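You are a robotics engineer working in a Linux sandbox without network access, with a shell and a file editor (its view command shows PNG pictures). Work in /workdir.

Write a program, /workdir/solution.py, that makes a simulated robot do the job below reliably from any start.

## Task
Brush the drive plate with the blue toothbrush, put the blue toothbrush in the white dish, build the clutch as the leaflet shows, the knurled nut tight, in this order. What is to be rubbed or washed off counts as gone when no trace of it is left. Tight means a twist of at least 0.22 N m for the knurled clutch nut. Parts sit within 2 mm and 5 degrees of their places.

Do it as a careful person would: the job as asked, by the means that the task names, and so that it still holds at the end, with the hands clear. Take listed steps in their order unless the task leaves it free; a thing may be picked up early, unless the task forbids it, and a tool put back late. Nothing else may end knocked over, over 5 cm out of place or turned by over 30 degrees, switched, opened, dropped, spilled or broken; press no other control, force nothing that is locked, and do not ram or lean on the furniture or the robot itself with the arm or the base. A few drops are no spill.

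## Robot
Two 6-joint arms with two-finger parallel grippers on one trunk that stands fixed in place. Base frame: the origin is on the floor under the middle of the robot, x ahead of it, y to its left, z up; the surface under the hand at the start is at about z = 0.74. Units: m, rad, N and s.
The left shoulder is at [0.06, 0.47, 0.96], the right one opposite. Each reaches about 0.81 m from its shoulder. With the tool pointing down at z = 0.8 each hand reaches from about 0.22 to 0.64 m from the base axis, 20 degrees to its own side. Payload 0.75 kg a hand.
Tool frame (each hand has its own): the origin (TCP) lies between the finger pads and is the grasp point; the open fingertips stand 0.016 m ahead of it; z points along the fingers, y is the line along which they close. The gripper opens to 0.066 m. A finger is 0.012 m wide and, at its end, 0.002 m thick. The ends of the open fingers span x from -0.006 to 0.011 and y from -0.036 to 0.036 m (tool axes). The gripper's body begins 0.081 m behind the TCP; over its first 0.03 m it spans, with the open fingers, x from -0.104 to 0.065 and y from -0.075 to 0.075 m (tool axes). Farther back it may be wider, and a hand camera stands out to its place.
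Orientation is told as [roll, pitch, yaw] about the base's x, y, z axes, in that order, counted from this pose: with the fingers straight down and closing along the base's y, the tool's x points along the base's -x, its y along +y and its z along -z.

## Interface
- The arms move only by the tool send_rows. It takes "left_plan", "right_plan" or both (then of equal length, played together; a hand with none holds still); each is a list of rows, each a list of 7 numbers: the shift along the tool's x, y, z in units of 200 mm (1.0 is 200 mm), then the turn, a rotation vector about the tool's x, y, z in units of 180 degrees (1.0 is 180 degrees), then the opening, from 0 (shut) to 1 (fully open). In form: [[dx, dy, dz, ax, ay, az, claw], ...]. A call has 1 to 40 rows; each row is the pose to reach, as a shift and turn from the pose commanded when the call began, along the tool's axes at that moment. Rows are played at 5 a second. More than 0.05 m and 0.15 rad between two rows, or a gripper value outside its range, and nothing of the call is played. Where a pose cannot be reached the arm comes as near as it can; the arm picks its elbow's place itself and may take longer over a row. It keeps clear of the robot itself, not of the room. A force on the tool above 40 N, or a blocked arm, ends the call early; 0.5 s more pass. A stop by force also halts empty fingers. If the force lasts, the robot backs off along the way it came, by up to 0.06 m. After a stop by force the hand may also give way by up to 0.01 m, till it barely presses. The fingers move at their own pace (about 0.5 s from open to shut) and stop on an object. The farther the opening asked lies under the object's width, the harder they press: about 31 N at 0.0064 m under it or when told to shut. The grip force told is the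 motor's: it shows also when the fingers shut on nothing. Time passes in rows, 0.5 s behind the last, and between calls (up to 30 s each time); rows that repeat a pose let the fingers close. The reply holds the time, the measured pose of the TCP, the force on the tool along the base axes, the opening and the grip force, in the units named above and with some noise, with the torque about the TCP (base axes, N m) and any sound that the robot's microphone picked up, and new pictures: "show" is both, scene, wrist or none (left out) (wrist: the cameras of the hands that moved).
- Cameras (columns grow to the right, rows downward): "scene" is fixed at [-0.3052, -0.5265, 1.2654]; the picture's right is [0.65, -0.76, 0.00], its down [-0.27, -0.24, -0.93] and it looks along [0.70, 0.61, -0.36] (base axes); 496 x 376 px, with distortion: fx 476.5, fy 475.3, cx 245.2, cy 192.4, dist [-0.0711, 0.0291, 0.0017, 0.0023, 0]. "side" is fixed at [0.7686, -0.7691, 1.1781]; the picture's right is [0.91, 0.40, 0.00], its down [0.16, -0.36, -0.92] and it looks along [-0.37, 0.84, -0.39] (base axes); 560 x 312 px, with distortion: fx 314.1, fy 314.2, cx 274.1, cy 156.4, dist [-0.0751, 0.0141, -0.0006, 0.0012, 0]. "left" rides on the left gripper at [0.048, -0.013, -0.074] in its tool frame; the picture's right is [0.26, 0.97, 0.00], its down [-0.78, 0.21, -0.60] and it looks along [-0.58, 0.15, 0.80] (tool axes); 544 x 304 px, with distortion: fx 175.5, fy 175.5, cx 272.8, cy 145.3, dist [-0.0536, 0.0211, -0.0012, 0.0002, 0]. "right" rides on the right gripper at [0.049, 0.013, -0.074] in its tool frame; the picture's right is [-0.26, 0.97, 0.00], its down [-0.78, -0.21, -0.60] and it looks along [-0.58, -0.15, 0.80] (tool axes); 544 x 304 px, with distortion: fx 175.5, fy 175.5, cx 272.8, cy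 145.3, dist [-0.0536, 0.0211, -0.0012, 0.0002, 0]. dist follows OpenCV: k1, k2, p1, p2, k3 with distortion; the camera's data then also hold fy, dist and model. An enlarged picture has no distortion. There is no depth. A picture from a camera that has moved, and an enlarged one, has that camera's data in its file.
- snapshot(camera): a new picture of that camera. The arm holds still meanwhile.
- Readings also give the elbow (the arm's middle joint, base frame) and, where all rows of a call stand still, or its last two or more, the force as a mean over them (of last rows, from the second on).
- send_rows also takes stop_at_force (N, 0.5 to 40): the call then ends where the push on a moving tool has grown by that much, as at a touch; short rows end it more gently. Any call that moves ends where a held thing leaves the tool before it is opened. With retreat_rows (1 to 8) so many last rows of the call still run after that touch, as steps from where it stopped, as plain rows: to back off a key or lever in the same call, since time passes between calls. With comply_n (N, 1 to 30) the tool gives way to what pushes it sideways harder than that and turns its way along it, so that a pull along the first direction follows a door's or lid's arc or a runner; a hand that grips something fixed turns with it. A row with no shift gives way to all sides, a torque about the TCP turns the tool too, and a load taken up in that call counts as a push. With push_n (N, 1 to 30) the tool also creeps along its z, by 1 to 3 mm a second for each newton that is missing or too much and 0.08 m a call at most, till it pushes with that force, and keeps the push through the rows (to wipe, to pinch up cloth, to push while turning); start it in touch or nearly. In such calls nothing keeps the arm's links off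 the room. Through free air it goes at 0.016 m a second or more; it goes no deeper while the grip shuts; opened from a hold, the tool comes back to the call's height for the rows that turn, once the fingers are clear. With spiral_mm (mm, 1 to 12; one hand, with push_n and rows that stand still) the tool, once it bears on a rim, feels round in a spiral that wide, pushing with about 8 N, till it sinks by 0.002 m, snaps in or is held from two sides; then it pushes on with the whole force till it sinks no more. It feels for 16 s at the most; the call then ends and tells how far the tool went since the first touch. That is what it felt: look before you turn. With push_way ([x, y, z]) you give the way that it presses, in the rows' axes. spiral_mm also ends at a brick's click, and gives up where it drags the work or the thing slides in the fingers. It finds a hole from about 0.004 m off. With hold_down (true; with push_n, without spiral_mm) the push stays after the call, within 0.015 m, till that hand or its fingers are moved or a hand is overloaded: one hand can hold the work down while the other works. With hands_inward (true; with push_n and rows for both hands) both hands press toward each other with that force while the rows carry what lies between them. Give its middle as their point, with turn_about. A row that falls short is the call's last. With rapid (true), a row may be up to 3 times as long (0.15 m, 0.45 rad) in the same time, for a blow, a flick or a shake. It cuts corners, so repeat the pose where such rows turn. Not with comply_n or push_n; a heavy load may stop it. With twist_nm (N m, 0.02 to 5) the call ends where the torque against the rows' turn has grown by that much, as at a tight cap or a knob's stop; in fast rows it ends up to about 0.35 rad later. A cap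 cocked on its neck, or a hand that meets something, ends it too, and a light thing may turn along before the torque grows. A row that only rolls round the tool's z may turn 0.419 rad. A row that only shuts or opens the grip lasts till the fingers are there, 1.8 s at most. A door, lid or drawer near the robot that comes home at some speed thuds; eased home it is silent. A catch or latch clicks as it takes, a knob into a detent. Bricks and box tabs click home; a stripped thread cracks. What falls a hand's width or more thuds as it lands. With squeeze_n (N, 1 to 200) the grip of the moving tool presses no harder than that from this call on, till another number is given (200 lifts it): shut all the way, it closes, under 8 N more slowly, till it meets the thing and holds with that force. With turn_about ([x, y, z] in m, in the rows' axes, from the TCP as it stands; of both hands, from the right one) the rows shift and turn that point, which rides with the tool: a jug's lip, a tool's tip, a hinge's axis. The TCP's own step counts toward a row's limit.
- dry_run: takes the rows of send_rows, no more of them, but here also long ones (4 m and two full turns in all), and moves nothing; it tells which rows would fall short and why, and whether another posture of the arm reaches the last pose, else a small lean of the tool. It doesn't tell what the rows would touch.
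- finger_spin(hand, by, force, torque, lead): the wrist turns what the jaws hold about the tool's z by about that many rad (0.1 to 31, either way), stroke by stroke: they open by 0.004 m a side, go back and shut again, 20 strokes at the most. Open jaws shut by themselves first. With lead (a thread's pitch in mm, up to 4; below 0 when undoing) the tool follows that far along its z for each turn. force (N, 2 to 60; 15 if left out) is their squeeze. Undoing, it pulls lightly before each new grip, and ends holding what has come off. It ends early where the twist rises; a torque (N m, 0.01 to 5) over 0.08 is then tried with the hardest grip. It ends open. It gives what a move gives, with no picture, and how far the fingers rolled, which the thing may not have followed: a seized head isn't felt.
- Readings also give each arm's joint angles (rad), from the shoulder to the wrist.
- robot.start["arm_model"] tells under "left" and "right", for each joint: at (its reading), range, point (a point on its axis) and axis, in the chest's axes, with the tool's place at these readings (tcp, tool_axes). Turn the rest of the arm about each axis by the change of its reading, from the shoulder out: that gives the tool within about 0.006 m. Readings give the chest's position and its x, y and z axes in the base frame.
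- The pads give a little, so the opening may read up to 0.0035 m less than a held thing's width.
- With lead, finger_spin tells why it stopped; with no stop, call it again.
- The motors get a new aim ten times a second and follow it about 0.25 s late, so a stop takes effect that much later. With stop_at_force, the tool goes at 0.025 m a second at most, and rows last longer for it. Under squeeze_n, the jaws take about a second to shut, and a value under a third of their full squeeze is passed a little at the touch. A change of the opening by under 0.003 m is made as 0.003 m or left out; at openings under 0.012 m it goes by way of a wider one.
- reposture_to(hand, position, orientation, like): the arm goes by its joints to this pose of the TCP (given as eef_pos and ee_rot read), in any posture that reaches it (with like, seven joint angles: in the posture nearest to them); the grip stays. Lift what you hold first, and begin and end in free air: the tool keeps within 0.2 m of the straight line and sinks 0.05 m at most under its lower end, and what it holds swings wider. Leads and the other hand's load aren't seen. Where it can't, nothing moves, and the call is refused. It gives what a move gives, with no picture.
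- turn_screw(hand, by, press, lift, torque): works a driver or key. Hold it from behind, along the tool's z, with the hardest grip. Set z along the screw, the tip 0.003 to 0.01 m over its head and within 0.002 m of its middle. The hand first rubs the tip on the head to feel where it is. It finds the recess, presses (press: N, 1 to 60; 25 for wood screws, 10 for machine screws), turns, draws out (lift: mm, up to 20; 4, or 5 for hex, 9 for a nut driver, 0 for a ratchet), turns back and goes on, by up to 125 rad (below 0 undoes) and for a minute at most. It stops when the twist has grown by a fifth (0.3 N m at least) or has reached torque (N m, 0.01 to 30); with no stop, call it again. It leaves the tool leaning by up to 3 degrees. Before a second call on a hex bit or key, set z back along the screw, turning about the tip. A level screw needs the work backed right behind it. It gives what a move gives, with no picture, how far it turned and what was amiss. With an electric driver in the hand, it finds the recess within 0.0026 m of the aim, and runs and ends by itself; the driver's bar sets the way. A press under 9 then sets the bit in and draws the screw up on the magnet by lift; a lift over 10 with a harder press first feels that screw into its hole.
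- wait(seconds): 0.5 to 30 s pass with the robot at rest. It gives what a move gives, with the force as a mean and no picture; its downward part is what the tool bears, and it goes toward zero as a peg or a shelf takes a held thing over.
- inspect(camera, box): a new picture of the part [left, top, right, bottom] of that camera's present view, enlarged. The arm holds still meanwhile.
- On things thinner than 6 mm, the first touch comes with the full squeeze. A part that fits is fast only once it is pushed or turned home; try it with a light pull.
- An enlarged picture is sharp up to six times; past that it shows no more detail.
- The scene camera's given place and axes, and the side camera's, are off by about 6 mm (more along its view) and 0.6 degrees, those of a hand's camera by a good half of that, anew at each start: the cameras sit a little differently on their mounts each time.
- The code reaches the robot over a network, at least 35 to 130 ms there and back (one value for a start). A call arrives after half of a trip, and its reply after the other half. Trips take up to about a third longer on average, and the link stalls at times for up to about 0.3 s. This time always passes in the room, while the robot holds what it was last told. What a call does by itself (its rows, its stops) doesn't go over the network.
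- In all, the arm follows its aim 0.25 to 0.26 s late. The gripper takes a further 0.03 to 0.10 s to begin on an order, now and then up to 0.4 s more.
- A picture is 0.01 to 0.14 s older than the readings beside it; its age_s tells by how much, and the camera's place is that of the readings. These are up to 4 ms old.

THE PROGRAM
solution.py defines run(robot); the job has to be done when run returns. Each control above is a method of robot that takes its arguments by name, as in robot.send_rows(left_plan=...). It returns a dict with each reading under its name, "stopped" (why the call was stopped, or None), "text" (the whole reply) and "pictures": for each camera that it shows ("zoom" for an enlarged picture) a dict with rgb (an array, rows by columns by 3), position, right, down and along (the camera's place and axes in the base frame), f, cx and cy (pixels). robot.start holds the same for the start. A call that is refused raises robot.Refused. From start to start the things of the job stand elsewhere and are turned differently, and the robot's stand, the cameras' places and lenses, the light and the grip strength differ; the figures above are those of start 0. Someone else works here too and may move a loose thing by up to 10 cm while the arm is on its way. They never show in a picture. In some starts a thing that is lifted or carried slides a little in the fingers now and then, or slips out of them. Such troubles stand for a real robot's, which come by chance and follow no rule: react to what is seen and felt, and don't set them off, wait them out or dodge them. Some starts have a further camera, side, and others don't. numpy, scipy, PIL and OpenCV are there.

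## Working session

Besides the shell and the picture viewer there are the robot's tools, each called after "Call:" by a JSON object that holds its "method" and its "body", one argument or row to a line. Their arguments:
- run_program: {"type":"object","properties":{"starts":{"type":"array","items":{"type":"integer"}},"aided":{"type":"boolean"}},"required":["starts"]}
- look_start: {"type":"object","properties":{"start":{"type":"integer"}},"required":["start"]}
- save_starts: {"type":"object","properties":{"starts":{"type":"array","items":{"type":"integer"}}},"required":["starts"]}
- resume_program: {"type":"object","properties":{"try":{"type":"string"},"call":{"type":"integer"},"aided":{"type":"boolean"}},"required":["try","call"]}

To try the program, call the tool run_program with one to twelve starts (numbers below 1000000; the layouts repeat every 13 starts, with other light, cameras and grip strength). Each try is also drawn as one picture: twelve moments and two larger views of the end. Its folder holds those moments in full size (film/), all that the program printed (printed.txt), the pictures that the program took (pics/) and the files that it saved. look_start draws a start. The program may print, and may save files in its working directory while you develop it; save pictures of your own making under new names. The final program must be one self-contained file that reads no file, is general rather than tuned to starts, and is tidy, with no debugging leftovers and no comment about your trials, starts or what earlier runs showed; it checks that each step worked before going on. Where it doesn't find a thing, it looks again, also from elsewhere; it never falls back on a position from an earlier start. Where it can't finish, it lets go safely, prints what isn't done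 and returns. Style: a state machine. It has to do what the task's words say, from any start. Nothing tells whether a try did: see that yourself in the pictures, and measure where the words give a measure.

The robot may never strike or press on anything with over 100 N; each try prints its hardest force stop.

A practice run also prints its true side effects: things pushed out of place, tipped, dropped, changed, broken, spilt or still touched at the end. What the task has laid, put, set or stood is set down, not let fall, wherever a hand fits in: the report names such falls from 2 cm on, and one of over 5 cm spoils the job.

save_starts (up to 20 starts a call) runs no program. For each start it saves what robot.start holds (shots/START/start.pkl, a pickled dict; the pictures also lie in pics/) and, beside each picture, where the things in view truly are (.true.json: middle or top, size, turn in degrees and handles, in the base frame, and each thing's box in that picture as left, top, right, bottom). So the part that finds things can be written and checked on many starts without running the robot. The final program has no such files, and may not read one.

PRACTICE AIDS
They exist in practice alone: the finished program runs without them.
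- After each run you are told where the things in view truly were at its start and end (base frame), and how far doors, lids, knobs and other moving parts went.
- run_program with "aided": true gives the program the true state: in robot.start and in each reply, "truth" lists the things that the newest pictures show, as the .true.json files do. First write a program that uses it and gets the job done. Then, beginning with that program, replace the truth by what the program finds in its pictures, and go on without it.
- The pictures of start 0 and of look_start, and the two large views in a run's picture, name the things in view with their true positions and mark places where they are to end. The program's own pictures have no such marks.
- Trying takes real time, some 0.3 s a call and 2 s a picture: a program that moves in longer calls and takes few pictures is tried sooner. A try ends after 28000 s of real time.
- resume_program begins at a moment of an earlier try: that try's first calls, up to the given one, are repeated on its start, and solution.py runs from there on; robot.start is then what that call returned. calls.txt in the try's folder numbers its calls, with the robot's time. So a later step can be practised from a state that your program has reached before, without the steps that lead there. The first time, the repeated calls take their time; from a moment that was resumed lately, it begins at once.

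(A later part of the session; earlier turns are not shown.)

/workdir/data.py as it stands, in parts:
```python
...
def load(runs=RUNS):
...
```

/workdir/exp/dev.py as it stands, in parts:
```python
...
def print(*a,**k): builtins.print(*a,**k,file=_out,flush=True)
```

View /workdir/v/a.png

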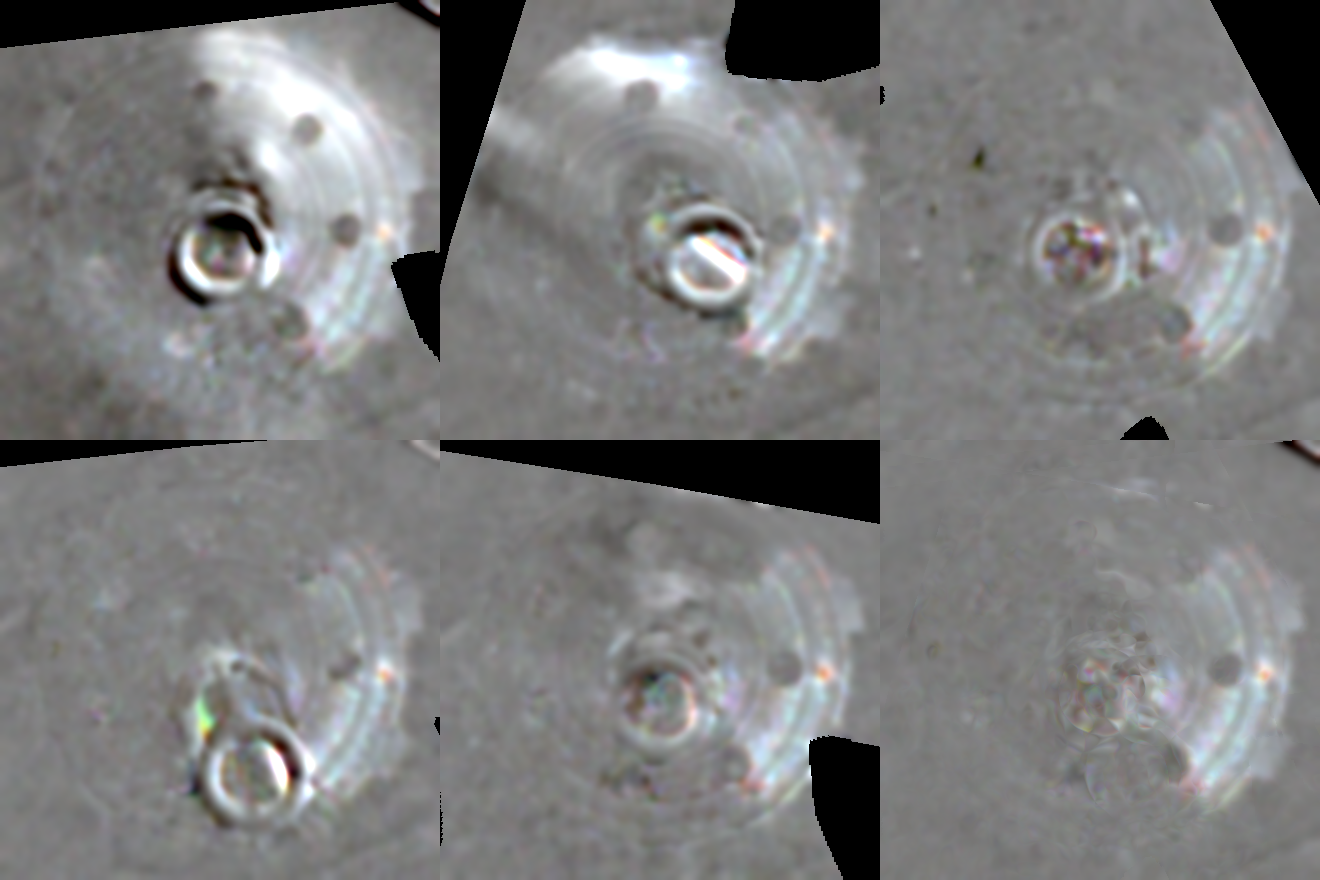

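```bash
cd /workdir; cat runs/020_start0/out.txt | cut -c1-260 | grep -v "^  target\|in hand spring" | sed -n 5,175p
```

```text
 sight jig 0.42 0.90 296 innov [ 0.3  -0.65 -0.12  0.01 -0.21  0.04]
gauge [-3.02 -7.39 -0.05]
== plate 67.6
 sight drive plate 0.36 0.87 228 innov [ 3.39  2.1  -1.32  0.37 -0.1  -1.05]
 sight drive plate 0.43 0.75 212 innov [ 0.67  0.41 -0.17 -0.34 -0.14  0.11]
  pre [-0.91 -0.47 -3.05]
  at grasp [-0.03  0.54 -0.43] [-2.8  4.5  1.4]
  closed [ 0.18 -0.14 -0.63] 0.0284 30.8
  lifted 0.0284 None
 in hand drive plate 0.41 0.66 132 innov [-0.22 -0.19 -0.15 -0.21 -0.21  0.3 ] width 0.0284
 in hand drive plate 0.40 0.55 111 innov [-0.   -0.03 -0.19 -0.1  -0.15  0.05] width 0.0284
  hover [  1.09   0.83 104.59   0.65  -0.36   0.05] [ 0.9 -0.2 -1.4]
  stud [  0.79  -0.19 103.4    0.44  -0.32  -0.  ] [ 2.2 -1.6 -2.6]
  down 0.09 [ 0.48  0.09 97.8   0.53 -0.31  0.03] [ 0.6 -0.1 -0.7]
  down 0.085 [ 0.56  0.69 92.5   0.49 -0.27  0.06] [ 1.   0.  -1.5]
  down 0.08 [ 0.88  0.33 88.21  0.53 -0.3   0.2 ] [ 1.  -0.3 -0.6]
  down 0.07 [-0.15 -0.03 78.    0.38 -0.04  0.14] [-1.3  1.2 -0.1]
  down 0.064 [-0.22  0.16 71.71  0.47 -0.11  0.12] [ 0.6  0.9 -0.5]
  down 0.058 [-0.02  0.29 66.52  0.47 -0.1   0.14] [-1.   1.  -0.2]
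  seat [ 0.    0.21 60.92  0.31  0.06  0.17] [-1.3  0.1 -0.8]
  TRUTH drive plate [([0.0, 0.0, 77.0], -89.0, 1)]
  TRUTH drive plate [([0.0, 0.0, 69.0], -89.0, 0)]
 sight drive plate 0.26 0.62 202 innov [-0.68 -0.28 -2.04 -0.23  0.35  0.11]
== spring 0 117.6
 sight spring 0.40 0.95 77 innov [ 2.31 -4.94  2.16 -0.02 -0.11 -0.04]
 sight spring 0.43 0.93 76 innov [-0.39 -0.21  0.31 -0.1  -0.02 -0.02]
  pre [-0.37  1.53 -1.91]
  at grasp [-0.7   1.87  0.71] [-2.2  0.3  1.9]
  closed [-1.21  1.54 -0.07] 0.0104 31.3
  lifted 0.0104 None
 trial press 1 0
  hover [2.2  0.24 7.6 ] [-6.1  4.4 -0.8] 
  press [2.24 0.41 5.62] [-6.3  4.6  1.7] 
  more [3.31 0.25 5.4 ] [-0.1  0.2 10.6] 
 trial press 0 1.5
  hover [-0.03  1.3   6.38] [-4.6  3.   0.1] 
  press [0.09 1.7  6.18] [ 0.4 -1.2  1.6] 
  more [0.94 1.89 5.67] [-0.6  0.3  6.9] 
 trial press -2 0
  hover [-0.39 -0.13  9.16] [-5.   4.4  0.2] 
  press [-0.24  0.89  4.18] [-4.7  2.7  0.9] 
  more [-0.05  0.99  2.49] [-1.2  0.3  1.2] 
 trial spiral 2 0
  hover [3.24 0.32 7.92] [-6.2  4.2  0.1] 
  near [4.24 0.92 5.85] [-6.7  3.6  1.1] 
time: 184.5
left_eef_pos: [0.5238, 0.1804, 0.8126]
left_ee_rot: [0.04, 0.016, -0.522]
left_wrist_force: [3.2, -2.0, 3.9]
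left_mean force: [-2.55, 1.42, 4.7]
left_torque: [0.07, 0.13, 0.01]
left_width: 0.0104
left_gripper_force: 30.7
left_joint angles: [0.572, 0.864, 0.0, 1.037, -0.042, 1.26, 0.063]
left_elbow: [0.284, 0.3249, 1.1101]
right_eef_pos: [0.3268, -0.4189, 0.8945]
right_ee_rot: [0.016, 0.016, 0.299]
right_wrist_force: [0.0, -0.4, -0.4]
right_mean force: [0.03, 0.04, -0.07]
right_torque: [0.0, 0.02, -0.01]
right_width: 0.0659
right_gripper_force: 0.1
right_joint angles: [0.178, -0.103, 0.0, 2.276, 0.017, 0.986, -0.131]
right_elbow: [0.0881, -0.4652, 1.2651]
left joints allow a turn 
  spiral 7.9s [ 4.29  1.66 -4.58] [ 3.2 -2.   3.9] stopped in row 3 (left hand): it sank and bears again, or is held from two sides; the commanded pose is now the measured one
   sync [ 0.1   0.36  0.15  0.03 -0.17  0.26]
 trial spiral 0 -2.5
  hover [ 0.19 -1.99  7.34] [-6.6  4.  -0.5] 
  near [ 0.52 -2.26  5.93] [0.4 0.5 0.1] 
0.017, 0.986, -0.131]
right_elbow: [0.0881, -0.4652, 1.2651]
left joints allow a turn about the tool's z of: [2.967, -2.967]
the left tool went since the first touch: [0.0052, 0.0083, 0.0]
chest position: [0.0001, 0.0001, 0.9599]
chest axes: [[1.0, 0.0, 0.0001], [0.0, 1.0, 0.0], [-0.0001, 0.0, 1.0]]
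  spiral 15.8s [2.97 7.53 5.4 ] [-0.9  0.9  6.9] 
   sync [ 0.19 -0.49 -0.4  -0.05  0.62  0.91]
 trial wiggle 0 0
  hover [1.61 0.4  8.34] [-2.1  2.2  1. ] 
  press [1.16 1.32 5.75] [-1.4  1.2  1.5] 
  wiggle 1 [-0.34  1.35  5.44] [ 8.1 -4.8  0.6] 
  wiggle 2 [ 1.   -0.63  5.88] [ 6.  -4.9 -0.1] 
  more [ 1.12 -0.48  5.37] [ 0.7 -0.4  9.4] 
  TRUTH spring []
  TRUTH clutch spring [([-10.0, -37.0, 64.0], 36.0, 72)]
== spring 1 236.8
 sight spring 0.43 0.94 75 innov [ 3.   -1.34 -0.09 -0.03  0.1  -0.02]
 sight spring 0.45 0.90 74 innov [ 0.12  0.17  0.05 -0.07  0.11  0.03]
  pre [-0.36  1.14 -4.39]
  at grasp [ 1.12  1.3  -0.41] [0.8 0.2 1.7]
  closed [ 0.54  1.46 -0.72] 0.0104 31.1
  lifted 0.0104 None
 trial wiggle 1.5 0
  hover [2.38 0.1  7.2 ] [ 5.  -2.3 -0.2] 
  press [2.09 0.78 5.67] [ 4.5 -3.7  7.4] 
  wiggle 1 [1.75 1.91 8.59] [-4.1  1.1 -1.6] 
  wiggle 2 [1.79 0.18 5.71] [ 8.  -5.  -2.2] 
  more [2.08 0.84 5.68] [-4.6  2.1  5.6] 
 trial wiggle 0 -2
  hover [ 1.88 -1.99  9.46] [-0.6  0.6  1.2] 
  press [ 0.81 -1.94  5.62] [-8.   4.1  4.3] 
  wiggle 1 [ 0.87 -2.02  5.14] [-1.9  0.4 -0.4] 
  wiggle 2 [ 0.71 -1.4   2.25] [ 9.4 -5.6 -2. ] 
  more [ 0.7  -1.2  -0.16] [ 2.9 -1.9  0.9] 
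 trial tilt 0 0
  tilted [-2.05  0.1  10.94] [ 6.6 -3.7 -1.7] 
  dip [-1.27  0.02  8.75] [-0.5  0.8  1.8] 
  slid [ 2.19 -0.31  7.77] [-5.7  2.9  0. ] 
  upright [ 2.29 -0.08  6.  ] [-5.   2.2  1.2] 
  down [2.34 0.26 5.37] [-4.8  2.8  8. ] 
 trial tilt 1.5 1.5
  tilted [-0.41  1.75  9.05] [ 6.2 -4.2 -1.4] 
  dip [-2.15  2.57  6.21] [-3.2  3.4  0.8] 
  slid [0.96 2.17 6.24] [-6.2  3.2  1. ] 
  upright [ 1.08 -0.11  5.22] [-1.9  2.3  1.3] 
  down [-0.26 -0.67 -0.66] [-5.2  2.6  1.1] 
 trial tilt -1.5 -2
  tilted [-2.13 -1.14  6.72] [ 7.4 -4.6 -2.1] 
  dip [-1.31 -1.46  5.93] [ 3.8 -3.1  1.7] 
  slid [-0.3  -1.44  6.63] [-6.2  3.4  0.8] 
  upright [ 1.31 -0.09  5.84] [-7.3  4.   0.1] 
  down [ 2.31 -0.01  5.39] [ 4.4 -4.5 10.5] 
 trial wiggle 0 0
  hover [ 0.97 -0.05  7.97] [-3.9  2.2  1.5] 
  press [1.32 0.4  5.68] [ 0.1 -0.1  6.4] 
  wiggle 1 [2.42 0.11 5.99] [10.  -5.8  1.9] 
  wiggle 2 [1.94 3.   5.96] [ 9.5 -5.1  1.2] 
  more [2.12 3.1  5.86] [-7.1  4.6  7.8] 
  TRUTH spring []
  TRUTH clutch spring [([-9.0, -37.0, 64.0], 43.0, 72), ([23.0, -29.0, 64.0], -44.0, 74)]
== spring 2 425.0
 sight spring 0.46 0.96 76 innov [-1.84 -1.54  0.15  0.08 -0.04  0.02]
 sight spring 0.45 0.94 77 innov [ 0.24 -0.19  0.22  0.08 -0.01  0.03]
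  pre [ 2.21  1.16 -1.38]
  at grasp [4.94 0.43 1.59] [-3.3 -0.7  1.4]
  closed [7.48 1.04 2.08] 0.0104 31.0
  lifted 0.0104 None
 trial wiggle 0 0
  hover [2.98 0.19 9.1 ] [-8.   4.1  0.2] 
  press [2.56 0.18 5.93] [-6.6  3.5  1.2] 
  wiggle 1 [0.64 0.06 0.72] [ 8.9 -4.7 -1.3] 
  more [ 0.08  0.21 -3.31] [ 1.  -0.4  0.9] 
  TRUTH spring []
  TRUTH clutch spring [([-8.0, -37.0, 64.0], 45.0, 72), ([24.0, -29.0, 64.0], -43.0, 74), ([37.0, 6.0, 57.0], 137.0, 0)]
== spring 3 486.0
 sight spring 0.50 0.95 80 innov [-0.51  1.04  0.32  0.04  0.04 -0.03]
 sight spring 0.45 0.96 80 innov [ 0.04  0.43  0.77  0.1  -0.06  0.05]
  pre [-0.18 -0.66 -0.87]
  at grasp [ 2.57 -1.92  3.56] [-3.   2.1  1. ]
  closed [ 2.27 -2.42  3.16] 0.0104 31.3
  lifted 0.0104 None
 trial wiggle 0 0
  hover [0.74 0.27 6.79] [-6.8  3.1  0.9] 
  press [2.13 0.55 5.94] [ 0.5 -0.8  2.3] 
  wiggle 1 [ 0.65 -0.43  3.37] [ 8.7 -4.1 -1.8] 
  more [-0.79 -0.19 -0.69] [-5.3  3.6  0.1] 
  TRUTH spring []
  TRUTH clutch spring [([-7.0, -38.0, 64.0], 47.0, 72), ([25.0, -28.0, 64.0], -41.0, 74), ([18.0, 34.0, 57.0], 48.0, 0)]
== spring 4 525.7
 sight spring 0.41 0.92 75 innov [-1.38  1.74  0.6   0.02 -0.01  0.06]
 sight spring 0.40 0.90 74 innov [ 0.15 -0.21  0.79  0.01 -0.05  0.04]
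  pre [-0.27  2.35 -3.22]
  at grasp [-1.37  3.28 -0.2 ] [1.7 0.2 1.2]
  closed [-1.34  3.83 -0.32] 0.0104 31.1
  lifted 0.0104 None
 trial wiggle 0 0
  hover [ 2.15 -0.22  7.15] [0.3 0.  2.1] 
  press [ 1.87 -0.39  5.36] [ 0.6 -0.3  6.8] 
  wiggle 1 [ 2.7  -1.13  5.57] [ 5.6 -3.4 -1.2] 
  wiggle 2 [1.88 0.01 5.17] [ 3.5 -0.9  1.4] 
```

```bash
cd /workdir; cat exp/e5.py a3.py a4.py; for r in 016_start2 017_start17 018_start17 019_start2; do echo == $r; ls runs/$r; sed -n '/^def run/,$p' runs/$r/solution.py | head -40; done
```

```text
def run(robot):
    L=Arm(robot,'left'); R=Arm(robot,'right'); log=[]
    R.travel(pose((.33,-.42,.9),leaning(.3,0)),.95)
    L.travel(pose((.5,.47,.88),leaning(0,0)),.92)
    T0=L.aim.copy()
    def go(tag,steps):
        rows=[]
        for c in steps:
            aim=T0@nudge(np.array(c,float)*[MM,MM,MM,DEG,DEG,DEG]); st=step_of(inv(L.aim)@aim); rows.append([*(st[:3]/.2).tolist(),*(st[3:]/np.pi).tolist(),1.])
        r=robot.send_rows(left_plan=rows); L.read(r); L.aim=aim
        _,p,a=L.chain.forward(L.q); F=np.array(r.get('left_mean force',L.force)); tau=np.cross(a,L.told[:3,3]-p)@F+a@L.torque
        log.append((tag,np.array(steps),L.q,L.chain.inverse(aim),tau,step_of(inv(T0)@L.told),r['time'],r['left_joint angles'],F,L.torque))
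    Z=[0]*6
    d=np.array([-1,-1,.7,0,0,0])
    for step,n,calls in((.02,25,8),(.05,12,10),(.1,6,10),(.6,1,14),(2,1,10),(.6,3,8)):
        go('back',[-d*30,-d*30,-d*10,Z,Z]); at=0
        for k in range(calls):
            go('%gx%d'%(step,n),[d*(at+step*(i+1)) for i in range(n)]+[d*(at+step*n)]); at+=step*n
        go('home',[Z])
    pickle.dump(log,open('log.pkl','wb'))
import pickle,sys,numpy as np
D=np.pi/180
f=lambda x:' '.join('%5.2f'%v for v in x)
logs=[pickle.load(open(d+'/log.pkl','rb')) for d in sys.argv[1:]]
for rs in zip(*logs): print('%-8s'%rs[0][0],*['| '+f(r[5][:3]*1e3-r[1][-1][:3])+' p%5.2f'%(r[5][4]/D) for r in rs])
import pickle,sys,numpy as np
D=np.pi/180
f=lambda x:' '.join('%5.2f'%v for v in x)
log=pickle.load(open(sys.argv[1]+'/log.pkl','rb')); q0=log[0][3]
for r in log:
    j=np.array(r[7])[[0,1,3,4,5,6]]
    print('%-5s %5.1f'%(r[0],r[6]),f((r[3]-q0)[[0,1,2,4]]/D),'|',f((j-q0)/D),'|',f((r[2]-j)/D))
== 016_start2
calls.txt
film
film.png
log.pkl
out.txt
pics
printed.txt
solution.py
def run(robot):
    L=Arm(robot,'left'); R=Arm(robot,'right'); log=[]
    R.travel(pose((.33,-.42,.9),leaning(.3,0)),.95)
    L.travel(pose((.47,.2,.88),leaning(-.6,0)),.92)
    c0=L.chain.inverse(L.aim)
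    B=np.array([.13,.85,.45,.25,.35,.3])*DEG
    def go(tag,cs):
        rows=[]
        for c in cs:
            aim=L.chain.forward(c0+c)[0]; st=step_of(inv(L.aim)@aim); rows.append([*(st[:3]/.2).tolist(),*(st[3:]/np.pi).tolist(),1.])
        r=robot.send_rows(left_plan=rows); L.read(r); L.aim=aim
        log.append((tag,np.array(cs),L.q-c0,r['time'],r['stopped'])); print(tag,'cmd',cs[-1]/DEG,'q',(L.q-c0)/DEG,'err',(L.q-c0-cs[-1])/DEG,r['stopped'] or '','%.1f'%r['time'])
    S=np.array([.09,.18,.09,.09,.09,.09])*DEG*[1,1,-1,1,1,1]; Z=np.zeros(6); D=np.sign(S)
    go('pre',[-3*B*D,-3*B*D,-1.5*B*D,Z,Z])
    for k in list(range(1,9))+list(range(7,-13,-1)): go('stair',[S*k])
    rng=np.random.default_rng(0)
    for k in range(6):
        c=D*k*.03*DEG; go('again',[c-4*B*D,c-4*B*D,c,c])
    for name,amps in (('decay',np.linspace(2.5,.6,14)),('flat13',[1.3]*10),('flat18',[1.8]*10),('short',np.linspace(3,1,6))):
        for k in range(6):
            c=rng.uniform(-.2,.2,6)*DEG; s=(-1)**k*D
            go(name,[c+3*B*s,c+3*B*s]+[c+a*B*D*(-1)**i for i,a in enumerate(amps)]+[c])
        go('rest',[c]*5)
    pickle.dump(log,open('log.pkl','wb'))
== 017_start17
calls.txt
film
film.png
log.pkl
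out.txt
pics
printed.txt
solution.py
def run(robot):
    L=Arm(robot,'left'); R=Arm(robot,'right'); log=[]
    R.travel(pose((.33,-.42,.9),leaning(.3,0)),.95)
    L.travel(pose((.5,.47,.88),leaning(0,0)),.92)
    T0=L.aim.copy()
    def go(tag,steps):
        rows=[]
        for c in steps:
            aim=T0@nudge(np.array(c,float)*[MM,MM,MM,DEG,DEG,DEG]); st=step_of(inv(L.aim)@aim); rows.append([*(st[:3]/.2).tolist(),*(st[3:]/np.pi).tolist(),1.])
        r=robot.send_rows(left_plan=rows); L.read(r); L.aim=aim
        _,p,a=L.chain.forward(L.q); F=np.array(r.get('left_mean force',L.force)); tau=np.cross(a,L.told[:3,3]-p)@F+a@L.torque
        log.append((tag,np.array(steps),L.q,L.chain.inverse(aim),tau,step_of(inv(T0)@L.told),r['time'],r['left_joint angles'],F,L.torque))
    Z=[0]*6
    for k in range(8): go('same',[[10,6,-14,0,0,0]]*2+[Z]*3)
    for k in range(5): go('zero',[Z]*3)
    for ax,st in((0,.25),(1,.25),(2,-.25),(4,.1)):
        for k in range(1,15): go('st%d'%ax,[np.eye(6)[ax]*st*k]*3)
        go('back',[[10,6,-14,0,0,0]]*2+[Z]*3)
    pickle.dump(log,open('log.pkl','wb'))
== 018_start17
calls.txt
film
film.png
log.pkl
out.txt
pics
printed.txt
solution.py
def run(robot):
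    L=Arm(robot,'left'); R=Arm(robot,'right'); log=[]
    R.travel(pose((.33,-.42,.9),leaning(.3,0)),.95)
    L.travel(pose((.5,.47,.88),leaning(0,0)),.92)
    T0=L.aim.copy()
    def go(tag,steps):
        rows=[]
        for c in steps:
            aim=T0@nudge(np.array(c,float)*[MM,MM,MM,DEG,DEG,DEG]); st=step_of(inv(L.aim)@aim); rows.append([*(st[:3]/.2).tolist(),*(st[3:]/np.pi).tolist(),1.])
        r=robot.send_rows(left_plan=rows); L.read(r); L.aim=aim
        _,p,a=L.chain.forward(L.q); F=np.array(r.get('left_mean force',L.force)); tau=np.cross(a,L.told[:3,3]-p)@F+a@L.torque
        log.append((tag,np.array(steps),L.q,L.chain.inverse(aim),tau,step_of(inv(T0)@L.told),r['time'],r['left_joint angles'],F,L.torque))
    Z=[0]*6
    go('centre',[np.array([1,.4,1.5,0,0,0])*a*(-1)**i for i,a in enumerate(np.linspace(8,2,12))]+[Z]*3)
    for k in range(10): go('zero',[Z]*3)
    for k in range(12): go('tiny1',[np.array([.01,0,0,0,0,0])*((k+1)%2)]*3)
    for k in range(12): go('tiny6',[np.array([.01,0,0,0,0,0])*((i+1)%2) for i in range(6)]+[Z]*2)
    for k in range(12): go('rot',[np.array([0,0,0,0,0,.2])*((k+1)%2)]*3)
    for k in range(12): go('half',[np.array([0,0,.5,0,0,0])*((k+1)%2)]*3)
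    for k in range(12): go('two',[np.array([0,0,2,0,0,0])*((k+1)%2)]*3)
    for k in range(8): go('long0',[Z]*12)
    pickle.dump(log,open('log.pkl','wb'))
== 019_start2
calls.txt
film
film.png
log.pkl
out.txt
pics
printed.txt
solution.py
def run(robot):
    L=Arm(robot,'left'); R=Arm(robot,'right'); log=[]
    R.travel(pose((.33,-.42,.9),leaning(.3,0)),.95)
    L.travel(pose((.5,.47,.88),leaning(0,0)),.92)
    T0=L.aim.copy()
    def go(tag,steps):
        rows=[]
        for c in steps:
            aim=T0@nudge(np.array(c,float)*[MM,MM,MM,DEG,DEG,DEG]); st=step_of(inv(L.aim)@aim); rows.append([*(st[:3]/.2).tolist(),*(st[3:]/np.pi).tolist(),1.])
        r=robot.send_rows(left_plan=rows); L.read(r); L.aim=aim
        _,p,a=L.chain.forward(L.q); F=np.array(r.get('left_mean force',L.force)); tau=np.cross(a,L.told[:3,3]-p)@F+a@L.torque
        log.append((tag,np.array(steps),L.q,L.chain.inverse(aim),tau,step_of(inv(T0)@L.told),r['time'],r['left_joint angles'],F,L.torque))
    Z=[0]*6
    d=np.array([-1,-1,.7,0,0,0])
    for step,n,calls in((.02,25,8),(.05,12,10),(.1,6,10),(.6,1,14),(2,1,10),(.6,3,8)):
        go('back',[-d*30,-d*30,-d*10,Z,Z]); at=0
        for k in range(calls):
            go('%gx%d'%(step,n),[d*(at+step*(i+1)) for i in range(n)]+[d*(at+step*n)]); at+=step*n
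        go('home',[Z])
    pickle.dump(log,open('log.pkl','wb'))
```

```bash
cd /workdir; cat > a5.py <<'E'
import pickle,sys,numpy as np
D=np.pi/180
f=lambda x:' '.join('%5.2f'%v for v in x)
log=pickle.load(open(sys.argv[1]+'/log.pkl','rb')); q0=log[0][3]
for r in log:
    j=np.array(r[7])[[0,1,3,4,5,6]]
    print('%-6s %5.1f'%(r[0],r[6]),f((r[3]-q0)[[0,1,2,4]]/D),'|',f((r[2]-q0)[[0,1,2,4]]/D),'| tau',f(r[4][[0,1,2,4]]))
E
python3 a5.py runs/017_start17 | cut -c1-110; python3 a5.py runs/018_start17 | cut -c1-110 | sed -n '1,6p;36,75p'; grep -n "" runs/020_start0/out.txt | sed -n 1,3p; python3 - <<'E'
import pickle
s=pickle.load(open('/workdir/shots/0/start.pkl','rb')); print(s['text'][:1500]); print(s['arm_model']['left'].keys())
E
```

```text
same    20.2  0.00  0.00  0.00  0.00 | -0.22  0.17  0.21  0.25 | tau -0.08  0.20  1.42  1.01
same    21.9  0.00  0.00  0.00  0.00 | -0.15  0.30 -0.01  0.39 | tau -0.04  0.32  1.52  1.02
same    23.5  0.00  0.00  0.00  0.00 | -0.19  0.16  0.00  0.46 | tau -0.06  0.27  1.47  0.98
same    25.2  0.00  0.00  0.00  0.00 | -0.26  0.17  0.09  0.36 | tau -0.08  0.14  1.39  1.00
same    26.8  0.00  0.00  0.00  0.00 | -0.23 -0.14  0.25  0.52 | tau  0.12  0.14  1.38  0.95
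same    28.4  0.00  0.00  0.00  0.00 | -0.07 -0.42  0.39  0.64 | tau  0.09  0.32  1.43  0.95
same    30.1  0.00  0.00  0.00  0.00 |  0.02 -0.03  0.00  0.65 | tau -0.04  0.53  1.74  1.08
same    31.8  0.00  0.00  0.00  0.00 | -0.30 -0.02  0.05  0.59 | tau  0.06  0.30  1.40  0.94
zero    33.0  0.00  0.00  0.00  0.00 | -0.28  0.03 -0.03  0.63 | tau -0.07  0.10  1.04  0.76
zero    34.2  0.00  0.00  0.00  0.00 | -0.28 -0.02  0.02  0.51 | tau -0.09  0.14  0.96  0.71
zero    35.5  0.00  0.00  0.00  0.00 | -0.27  0.05 -0.14  0.59 | tau -0.16  0.11  0.89  0.65
zero    36.7  0.00  0.00  0.00  0.00 | -0.27  0.08 -0.19  0.62 | tau -0.02 -0.03  0.79  0.59
zero    38.0  0.00  0.00  0.00  0.00 | -0.27  0.10 -0.22  0.63 | tau -0.02 -0.01  0.77  0.63
st0     39.2 -0.00 -0.04  0.07 -0.03 | -0.26  0.05 -0.14  0.48 | tau -0.12 -0.11  0.64  0.54
st0     40.5 -0.00 -0.08  0.14 -0.05 | -0.26  0.14 -0.27  0.52 | tau -0.03 -0.17  0.31  0.37
st0     41.7 -0.00 -0.13  0.21 -0.08 | -0.18  0.11 -0.17  0.40 | tau -0.00 -0.18  0.11  0.25
st0     43.0 -0.00 -0.17  0.28 -0.11 | -0.18  0.12 -0.16  0.38 | tau  0.08 -0.17  0.13  0.24
st0     44.2 -0.00 -0.21  0.34 -0.13 | -0.17  0.17 -0.20  0.37 | tau -0.01 -0.58 -0.54 -0.02
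st0     45.5 -0.00 -0.25  0.41 -0.16 | -0.18  0.14  0.03  0.22 | tau  0.02 -0.45 -0.81 -0.27
st0     46.7 -0.00 -0.29  0.48 -0.19 | -0.17  0.12  0.09  0.18 | tau -0.04 -0.29 -0.46 -0.12
st0     48.0 -0.00 -0.34  0.55 -0.21 | -0.09  0.08  0.27  0.05 | tau -0.13 -0.51 -1.10 -0.49
st0     49.2 -0.00 -0.38  0.62 -0.24 | -0.07  0.05  0.33  0.01 | tau -0.08 -0.32 -0.85 -0.36
st0     50.4 -0.00 -0.42  0.69 -0.27 | -0.05  0.10  0.32  0.08 | tau -0.01 -0.46 -1.09 -0.51
st0     51.7 -0.00 -0.46  0.76 -0.29 | -0.05  0.12  0.43  0.07 | tau  0.08 -0.48 -1.30 -0.61
st0     52.9 -0.00 -0.50  0.83 -0.32 | -0.05  0.10  0.49  0.03 | tau  0.07 -0.41 -1.19 -0.63
st0     54.2 -0.00 -0.55  0.89 -0.35 | -0.06  0.09  0.61 -0.03 | tau -0.11 -0.37 -1.21 -0.60
st0     55.4 -0.00 -0.59  0.96 -0.37 | -0.06  0.07  0.67 -0.06 | tau -0.03 -0.20 -1.13 -0.63
back    57.1  0.00  0.00  0.00  0.00 | -0.10 -0.26  0.48  0.40 | tau -0.03  0.15  1.37  0.96
st1     58.3 -0.03  0.00 -0.00  0.00 | -0.11 -0.12  0.35  0.38 | tau  0.07  0.16  1.49  1.01
st1     59.5 -0.07  0.00 -0.00  0.00 | -0.11 -0.14  0.37  0.28 | tau -0.08  0.17  1.54  1.03
st1     60.8 -0.10  0.00 -0.00  0.00 | -0.10 -0.11  0.32  0.30 | tau -0.01  0.38  1.45  0.89
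st1     62.0 -0.13  0.00 -0.00  0.00 | -0.05 -0.05  0.20  0.36 | tau  0.01  0.32  1.48  0.86
st1     63.3 -0.16  0.00 -0.00  0.00 | -0.05 -0.09  0.25  0.24 | tau  0.08  0.29  1.39  0.84
st1     64.5 -0.20  0.00 -0.00  0.00 | -0.06 -0.02  0.10  0.31 | tau -0.02  0.48  1.63  0.92
st1     65.8 -0.23  0.00 -0.00  0.00 | -0.07  0.02  0.05  0.31 | tau  0.02  0.28  1.25  0.81
st1     67.0 -0.26  0.00 -0.00  0.00 | -0.07  0.11 -0.13  0.35 | tau  0.19  0.29  1.63  0.95
st1     68.3 -0.29  0.00 -0.00  0.00 | -0.07  0.20 -0.17  0.36 | tau -0.13  0.28  1.49  0.92
st1     69.6 -0.33  0.00 -0.00  0.00 | -0.09  0.22 -0.20  0.37 | tau -0.02 -0.18  0.54  0.49
st1     70.8 -0.36  0.00 -0.00  0.00 | -0.13  0.24 -0.18  0.27 | tau  0.05  0.04  0.75  0.58
st1     72.1 -0.39  0.00 -0.01  0.00 | -0.14  0.26 -0.21  0.28 | tau -0.11 -0.12  0.56  0.51
st1     73.4 -0.42  0.00 -0.01  0.00 | -0.24  0.27 -0.24  0.31 | tau  0.23 -0.12  0.35  0.36
st1     74.6 -0.46  0.00 -0.01  0.00 | -0.24  0.28 -0.24  0.29 | tau -0.06 -0.40 -0.04  0.21
back    76.2  0.00  0.00  0.00  0.00 | -0.23 -0.03  0.63  0.07 | tau -0.05  0.26  1.42  0.96
st2     77.5  0.00 -0.02 -0.02  0.04 | -0.14 -0.05  0.66 -0.04 | tau -0.03  0.35  1.54  0.99
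st2     78.7  0.00 -0.04 -0.04  0.08 | -0.06 -0.03  0.47 -0.05 | tau -0.17  0.37  1.51  0.87
st2     80.0  0.00 -0.06 -0.06  0.12 | -0.06 -0.01  0.41 -0.01 | tau  0.01  0.25  1.27  0.68
st2     81.2  0.00 -0.08 -0.07  0.16 | -0.05  0.04  0.20  0.15 | tau -0.03  0.37  1.46  0.78
st2     82.5  0.00 -0.11 -0.09  0.20 | -0.05  0.02  0.22  0.16 | tau  0.10  0.41  1.49  0.77
st2     83.7  0.00 -0.13 -0.11  0.24 | -0.04  0.03  0.15  0.21 | tau -0.19  0.43  1.49  0.78
st2     85.0  0.00 -0.15 -0.13  0.28 | -0.04  0.05  0.12  0.22 | tau -0.03  0.29  0.99  0.52
st2     86.2  0.00 -0.17 -0.15  0.32 | -0.03  0.08 -0.02  0.44 | tau  0.18  0.39  1.41  0.75
st2     87.5  0.00 -0.19 -0.17  0.36 | -0.02  0.10 -0.05  0.45 | tau -0.09 -0.03  0.14  0.16
st2     88.8  0.00 -0.21 -0.19  0.40 | -0.02  0.10 -0.05  0.45 | tau -0.15  0.01  0.28  0.22
st2     90.0  0.00 -0.23 -0.21  0.44 | -0.02  0.12 -0.08  0.46 | tau -0.08  0.13  0.51  0.32
st2     91.2  0.00 -0.25 -0.23  0.48 | -0.01  0.12 -0.08  0.46 | tau -0.02  0.15  0.49  0.32
st2     92.5  0.00 -0.27 -0.25  0.52 | -0.01  0.13 -0.11  0.49 | tau -0.10  0.18  0.64  0.27
st2     93.8  0.00 -0.29 -0.26  0.56 | -0.01  0.13 -0.14  0.52 | tau -0.06  0.04  0.31  0.14
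back    95.4  0.00  0.00  0.00  0.00 |  0.00 -0.11  0.07  0.67 | tau  0.11  0.26  1.47  1.01
st4     96.6  0.00  0.06 -0.10  0.14 |  0.00 -0.07 -0.02  0.71 | tau  0.06  0.24  1.47  1.00
st4     97.9  0.00  0.12 -0.19  0.27 |  0.00 -0.10  0.03  0.58 | tau  0.12  0.07  0.77  0.59
st4     99.1  0.00  0.18 -0.29  0.41 | -0.01 -0.17  0.10  0.35 | tau  0.01 -0.05  0.39  0.36
st4    100.4  0.00  0.24 -0.39  0.55 |  0.00  0.04 -0.06  0.52 | tau -0.12  0.33  1.58  0.91
st4    101.6  0.00  0.29 -0.48  0.69 |  0.00  0.05 -0.09  0.55 | tau -0.08  0.07  1.06  0.69
st4    102.8  0.00  0.35 -0.58  0.82 |  0.00  0.08 -0.15  0.57 | tau -0.14  0.14  1.02  0.61
st4    104.1  0.00  0.41 -0.68  0.96 |  0.02  0.09 -0.14  0.55 | tau  0.10 -0.24  0.46  0.42
st4    105.3  0.00  0.47 -0.77  1.10 |  0.00  0.25 -0.17  0.95 | tau -0.07  0.35  1.52  0.85
st4    106.6  0.00  0.53 -0.87  1.24 |  0.02  0.35 -0.17  0.90 | tau  0.01  0.27  1.47  0.89
st4    107.8  0.00  0.59 -0.97  1.37 |  0.02  0.45 -0.42  0.99 | tau  0.04  0.33  1.49  0.82
st4    109.1  0.00  0.65 -1.06  1.51 |  0.01  0.60 -0.47  1.07 | tau  0.01  0.23  1.51  0.89
st4    110.3  0.00  0.71 -1.16  1.65 |  0.01  0.63 -0.52  1.09 | tau  0.13  0.29  1.43  0.79
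st4    111.6  0.00  0.77 -1.26  1.78 |  0.01  0.71 -0.67  1.38 | tau  0.22  0.37  1.55  0.84
st4    112.8  0.00  0.83 -1.35  1.92 | -0.02  0.83 -0.90  1.66 | tau -0.06  0.44  1.76  0.96
back   114.5  0.00  0.00  0.00  0.00 |  0.08  0.05  0.25  0.32 | tau -0.02  0.25  1.36  0.93
centre  22.2  0.00  0.00  0.00  0.00 |  0.13  0.30  0.32  0.17 | tau -0.01  0.20  0.38  0.22
zero    23.5  0.00  0.00  0.00  0.00 |  0.12  0.31  0.29  0.18 | tau  0.07  0.10  0.14  0.09
zero    24.7  0.00  0.00  0.00  0.00 |  0.12  0.30  0.29  0.20 | tau -0.01  0.20  0.19  0.09
zero    26.0  0.00  0.00  0.00  0.00 |  0.12  0.31  0.25  0.23 | tau -0.01  0.20  0.19  0.10
zero    27.2  0.00  0.00  0.00  0.00 |  0.12  0.29  0.28  0.16 | tau  0.00  0.05 -0.20 -0.06
zero    28.5  0.00  0.00  0.00  0.00 |  0.12  0.29  0.28  0.16 | tau  0.02 -0.16 -0.32 -0.09
rot     78.4  0.00  0.00  0.00 -0.00 |  0.13  0.26  0.25  0.11 | tau -0.06  0.23  0.78  0.38
rot     79.6  0.00  0.00  0.00  0.00 |  0.12  0.20  0.33 -0.02 | tau  0.01  0.28  0.80  0.37
rot     80.8  0.00  0.00  0.00 -0.00 |  0.12  0.22  0.26  0.01 | tau -0.03  0.28  0.99  0.53
rot     82.1  0.00  0.00  0.00  0.00 |  0.12  0.24  0.24  0.03 | tau -0.06  0.14  0.83  0.52
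rot     83.3  0.00  0.00  0.00 -0.00 |  0.12  0.24  0.20  0.07 | tau  0.13 -0.07  0.63  0.47
rot     84.6  0.00  0.00  0.00  0.00 |  0.11  0.26  0.13  0.11 | tau  0.11  0.32  1.07  0.59
rot     85.8  0.00  0.00  0.00 -0.00 |  0.11  0.28  0.11  0.12 | tau -0.11  0.17  0.94  0.52
rot     87.1  0.00  0.00  0.00  0.00 |  0.11  0.29  0.07  0.14 | tau -0.15  0.16  0.62  0.42
rot     88.3  0.00  0.00  0.00 -0.00 |  0.11  0.24  0.15 -0.00 | tau -0.12 -0.00  0.46  0.32
rot     89.6  0.00  0.00  0.00  0.00 |  0.12  0.26  0.13 -0.01 | tau  0.07  0.18  0.60  0.32
rot     90.9  0.00  0.00  0.00 -0.00 |  0.12  0.26  0.13 -0.01 | tau -0.10  0.06  0.57  0.36
rot     92.2  0.00  0.00  0.00  0.00 |  0.12  0.29  0.07  0.03 | tau -0.01  0.22  1.14  0.64
half    93.5 -0.00  0.04  0.04 -0.08 |  0.12  0.31  0.01  0.07 | tau  0.01  0.29  1.18  0.64
half    94.7  0.00  0.00  0.00  0.00 |  0.11  0.33 -0.02  0.08 | tau -0.01  0.12  0.71  0.36
half    95.9 -0.00  0.04  0.04 -0.08 |  0.09  0.34 -0.06  0.11 | tau -0.03  0.11  0.69  0.39
half    97.2  0.00  0.00  0.00  0.00 |  0.09  0.34 -0.06  0.11 | tau -0.09  0.17  0.66  0.31
half    98.4 -0.00  0.04  0.04 -0.08 |  0.09  0.34 -0.06  0.11 | tau  0.11 -0.22 -0.43 -0.13
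half    99.7  0.00  0.00  0.00  0.00 |  0.11  0.33 -0.02  0.08 | tau  0.04 -0.35 -0.50 -0.19
half   100.9 -0.00  0.04  0.04 -0.08 |  0.09  0.34 -0.01  0.06 | tau -0.08  0.05  0.09  0.01
half   102.2  0.00  0.00  0.00  0.00 |  0.11  0.32  0.01  0.05 | tau  0.03 -0.27 -0.40 -0.12
half   103.4 -0.00  0.04  0.04 -0.08 |  0.09  0.33  0.02  0.04 | tau -0.04 -0.16 -0.18 -0.01
half   104.7  0.00  0.00  0.00  0.00 |  0.09  0.33  0.02  0.04 | tau -0.11 -0.13  0.09  0.14
half   105.9 -0.00  0.04  0.04 -0.08 |  0.09  0.32  0.06  0.01 | tau  0.10  0.03  0.14  0.09
half   107.2  0.00  0.00  0.00  0.00 |  0.09  0.41 -0.08  0.18 | tau -0.09  0.23  0.23  0.00
two    108.4 -0.00  0.17  0.15 -0.32 |  0.09  0.38 -0.06  0.18 | tau  0.04 -0.12 -0.01  0.05
two    109.7  0.00  0.00  0.00  0.00 |  0.08  0.39 -0.05  0.17 | tau  0.09 -0.10 -0.34 -0.24
two    110.9 -0.00  0.17  0.15 -0.32 |  0.11  0.35  0.03  0.01 | tau -0.03 -0.46 -0.77 -0.27
two    112.2  0.00  0.00  0.00  0.00 |  0.11  0.38  0.06 -0.04 | tau  0.07 -0.10 -0.26 -0.20
two    113.4 -0.00  0.17  0.15 -0.32 |  0.11  0.38  0.06 -0.04 | tau  0.18 -0.18 -0.01  0.13
two    114.7  0.00  0.00  0.00  0.00 |  0.11  0.37  0.09 -0.07 | tau  0.02 -0.06 -0.42 -0.34
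two    115.9 -0.00  0.17  0.15 -0.32 |  0.07  0.42  0.09 -0.01 | tau -0.01 -0.25 -0.84 -0.38
two    117.4  0.00  0.00  0.00  0.00 |  0.07  0.41  0.13 -0.03 | tau -0.02  0.04  0.01 -0.07
two    118.6 -0.00  0.17  0.15 -0.32 |  0.07  0.41  0.13 -0.03 | tau -0.02 -0.05  0.33  0.31
two    119.9  0.00  0.00  0.00  0.00 |  0.07  0.43  0.10 -0.02 | tau -0.04  0.20  0.64  0.35
two    121.1 -0.00  0.17  0.15 -0.32 |  0.07  0.44  0.07 -0.01 | tau  0.24 -0.07  0.43  0.39
two    122.4  0.00  0.00  0.00  0.00 |  0.07  0.43  0.10 -0.02 | tau -0.01  0.32  0.73  0.30
long0  125.5  0.00  0.00  0.00  0.00 |  0.07  0.44  0.03  0.03 | tau -0.01  0.20  0.64  0.31
long0  128.5  0.00  0.00  0.00  0.00 |  0.07  0.45 -0.00  0.06 | tau  0.08  0.26  0.48  0.17
long0  131.6  0.00  0.00  0.00  0.00 |  0.07  0.48 -0.07  0.10 | tau -0.03  0.14  0.44  0.22
long0  134.6  0.00  0.00  0.00  0.00 |  0.08  0.45 -0.05  0.10 | tau -0.07  0.09  0.47  0.29
1: sight jig 0.38 0.92 332 innov [ 5.39  7.65 -2.26  2.4  -1.33 -0.64]
2: sight jig 0.40 0.83 293 innov [0.07 2.25 0.5  0.12 0.44 0.11]
3: sight jig 0.47 0.79 270 innov [-1.19 -1.31 -1.09 -0.33  0.1  -0.11]
time: 0.0
left_eef_pos: [0.3543, 0.3154, 1.1198]
left_ee_rot: [0.007, 0.011, -0.001]
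left_wrist_force: [0.3, 0.7, 0.2]
left_torque: [0.01, 0.01, -0.01]
left_width: 0.0659
left_gripper_force: 0.1
left_joint angles: [0.483, -0.065, 0.0, 1.445, 0.0, 1.773, 0.482]
left_elbow: [0.0958, 0.4511, 1.2631]
right_eef_pos: [0.3485, -0.053, 1.031]
right_ee_rot: [-0.016, 0.01, 0.004]
right_wrist_force: [0.3, -0.6, 0.5]
right_torque: [0.0, -0.02, 0.0]
right_width: 0.0659
right_gripper_force: 0.1
right_joint angles: [0.965, 0.586, 0.0, 0.805, 0.0, 1.77, 0.962]
right_elbow: [0.183, -0.2931, 1.177]
chest position: [0.0002, 0.0001, 0.9599]
chest axes: [[1.0, 0.0, 0.0], [0.0, 1.0, 0.0], [0.0, 0.0, 1.0]]
dict_keys(['at', 'range', 'point', 'axis', 'slides', 'tcp', 'tool_axes'])
```

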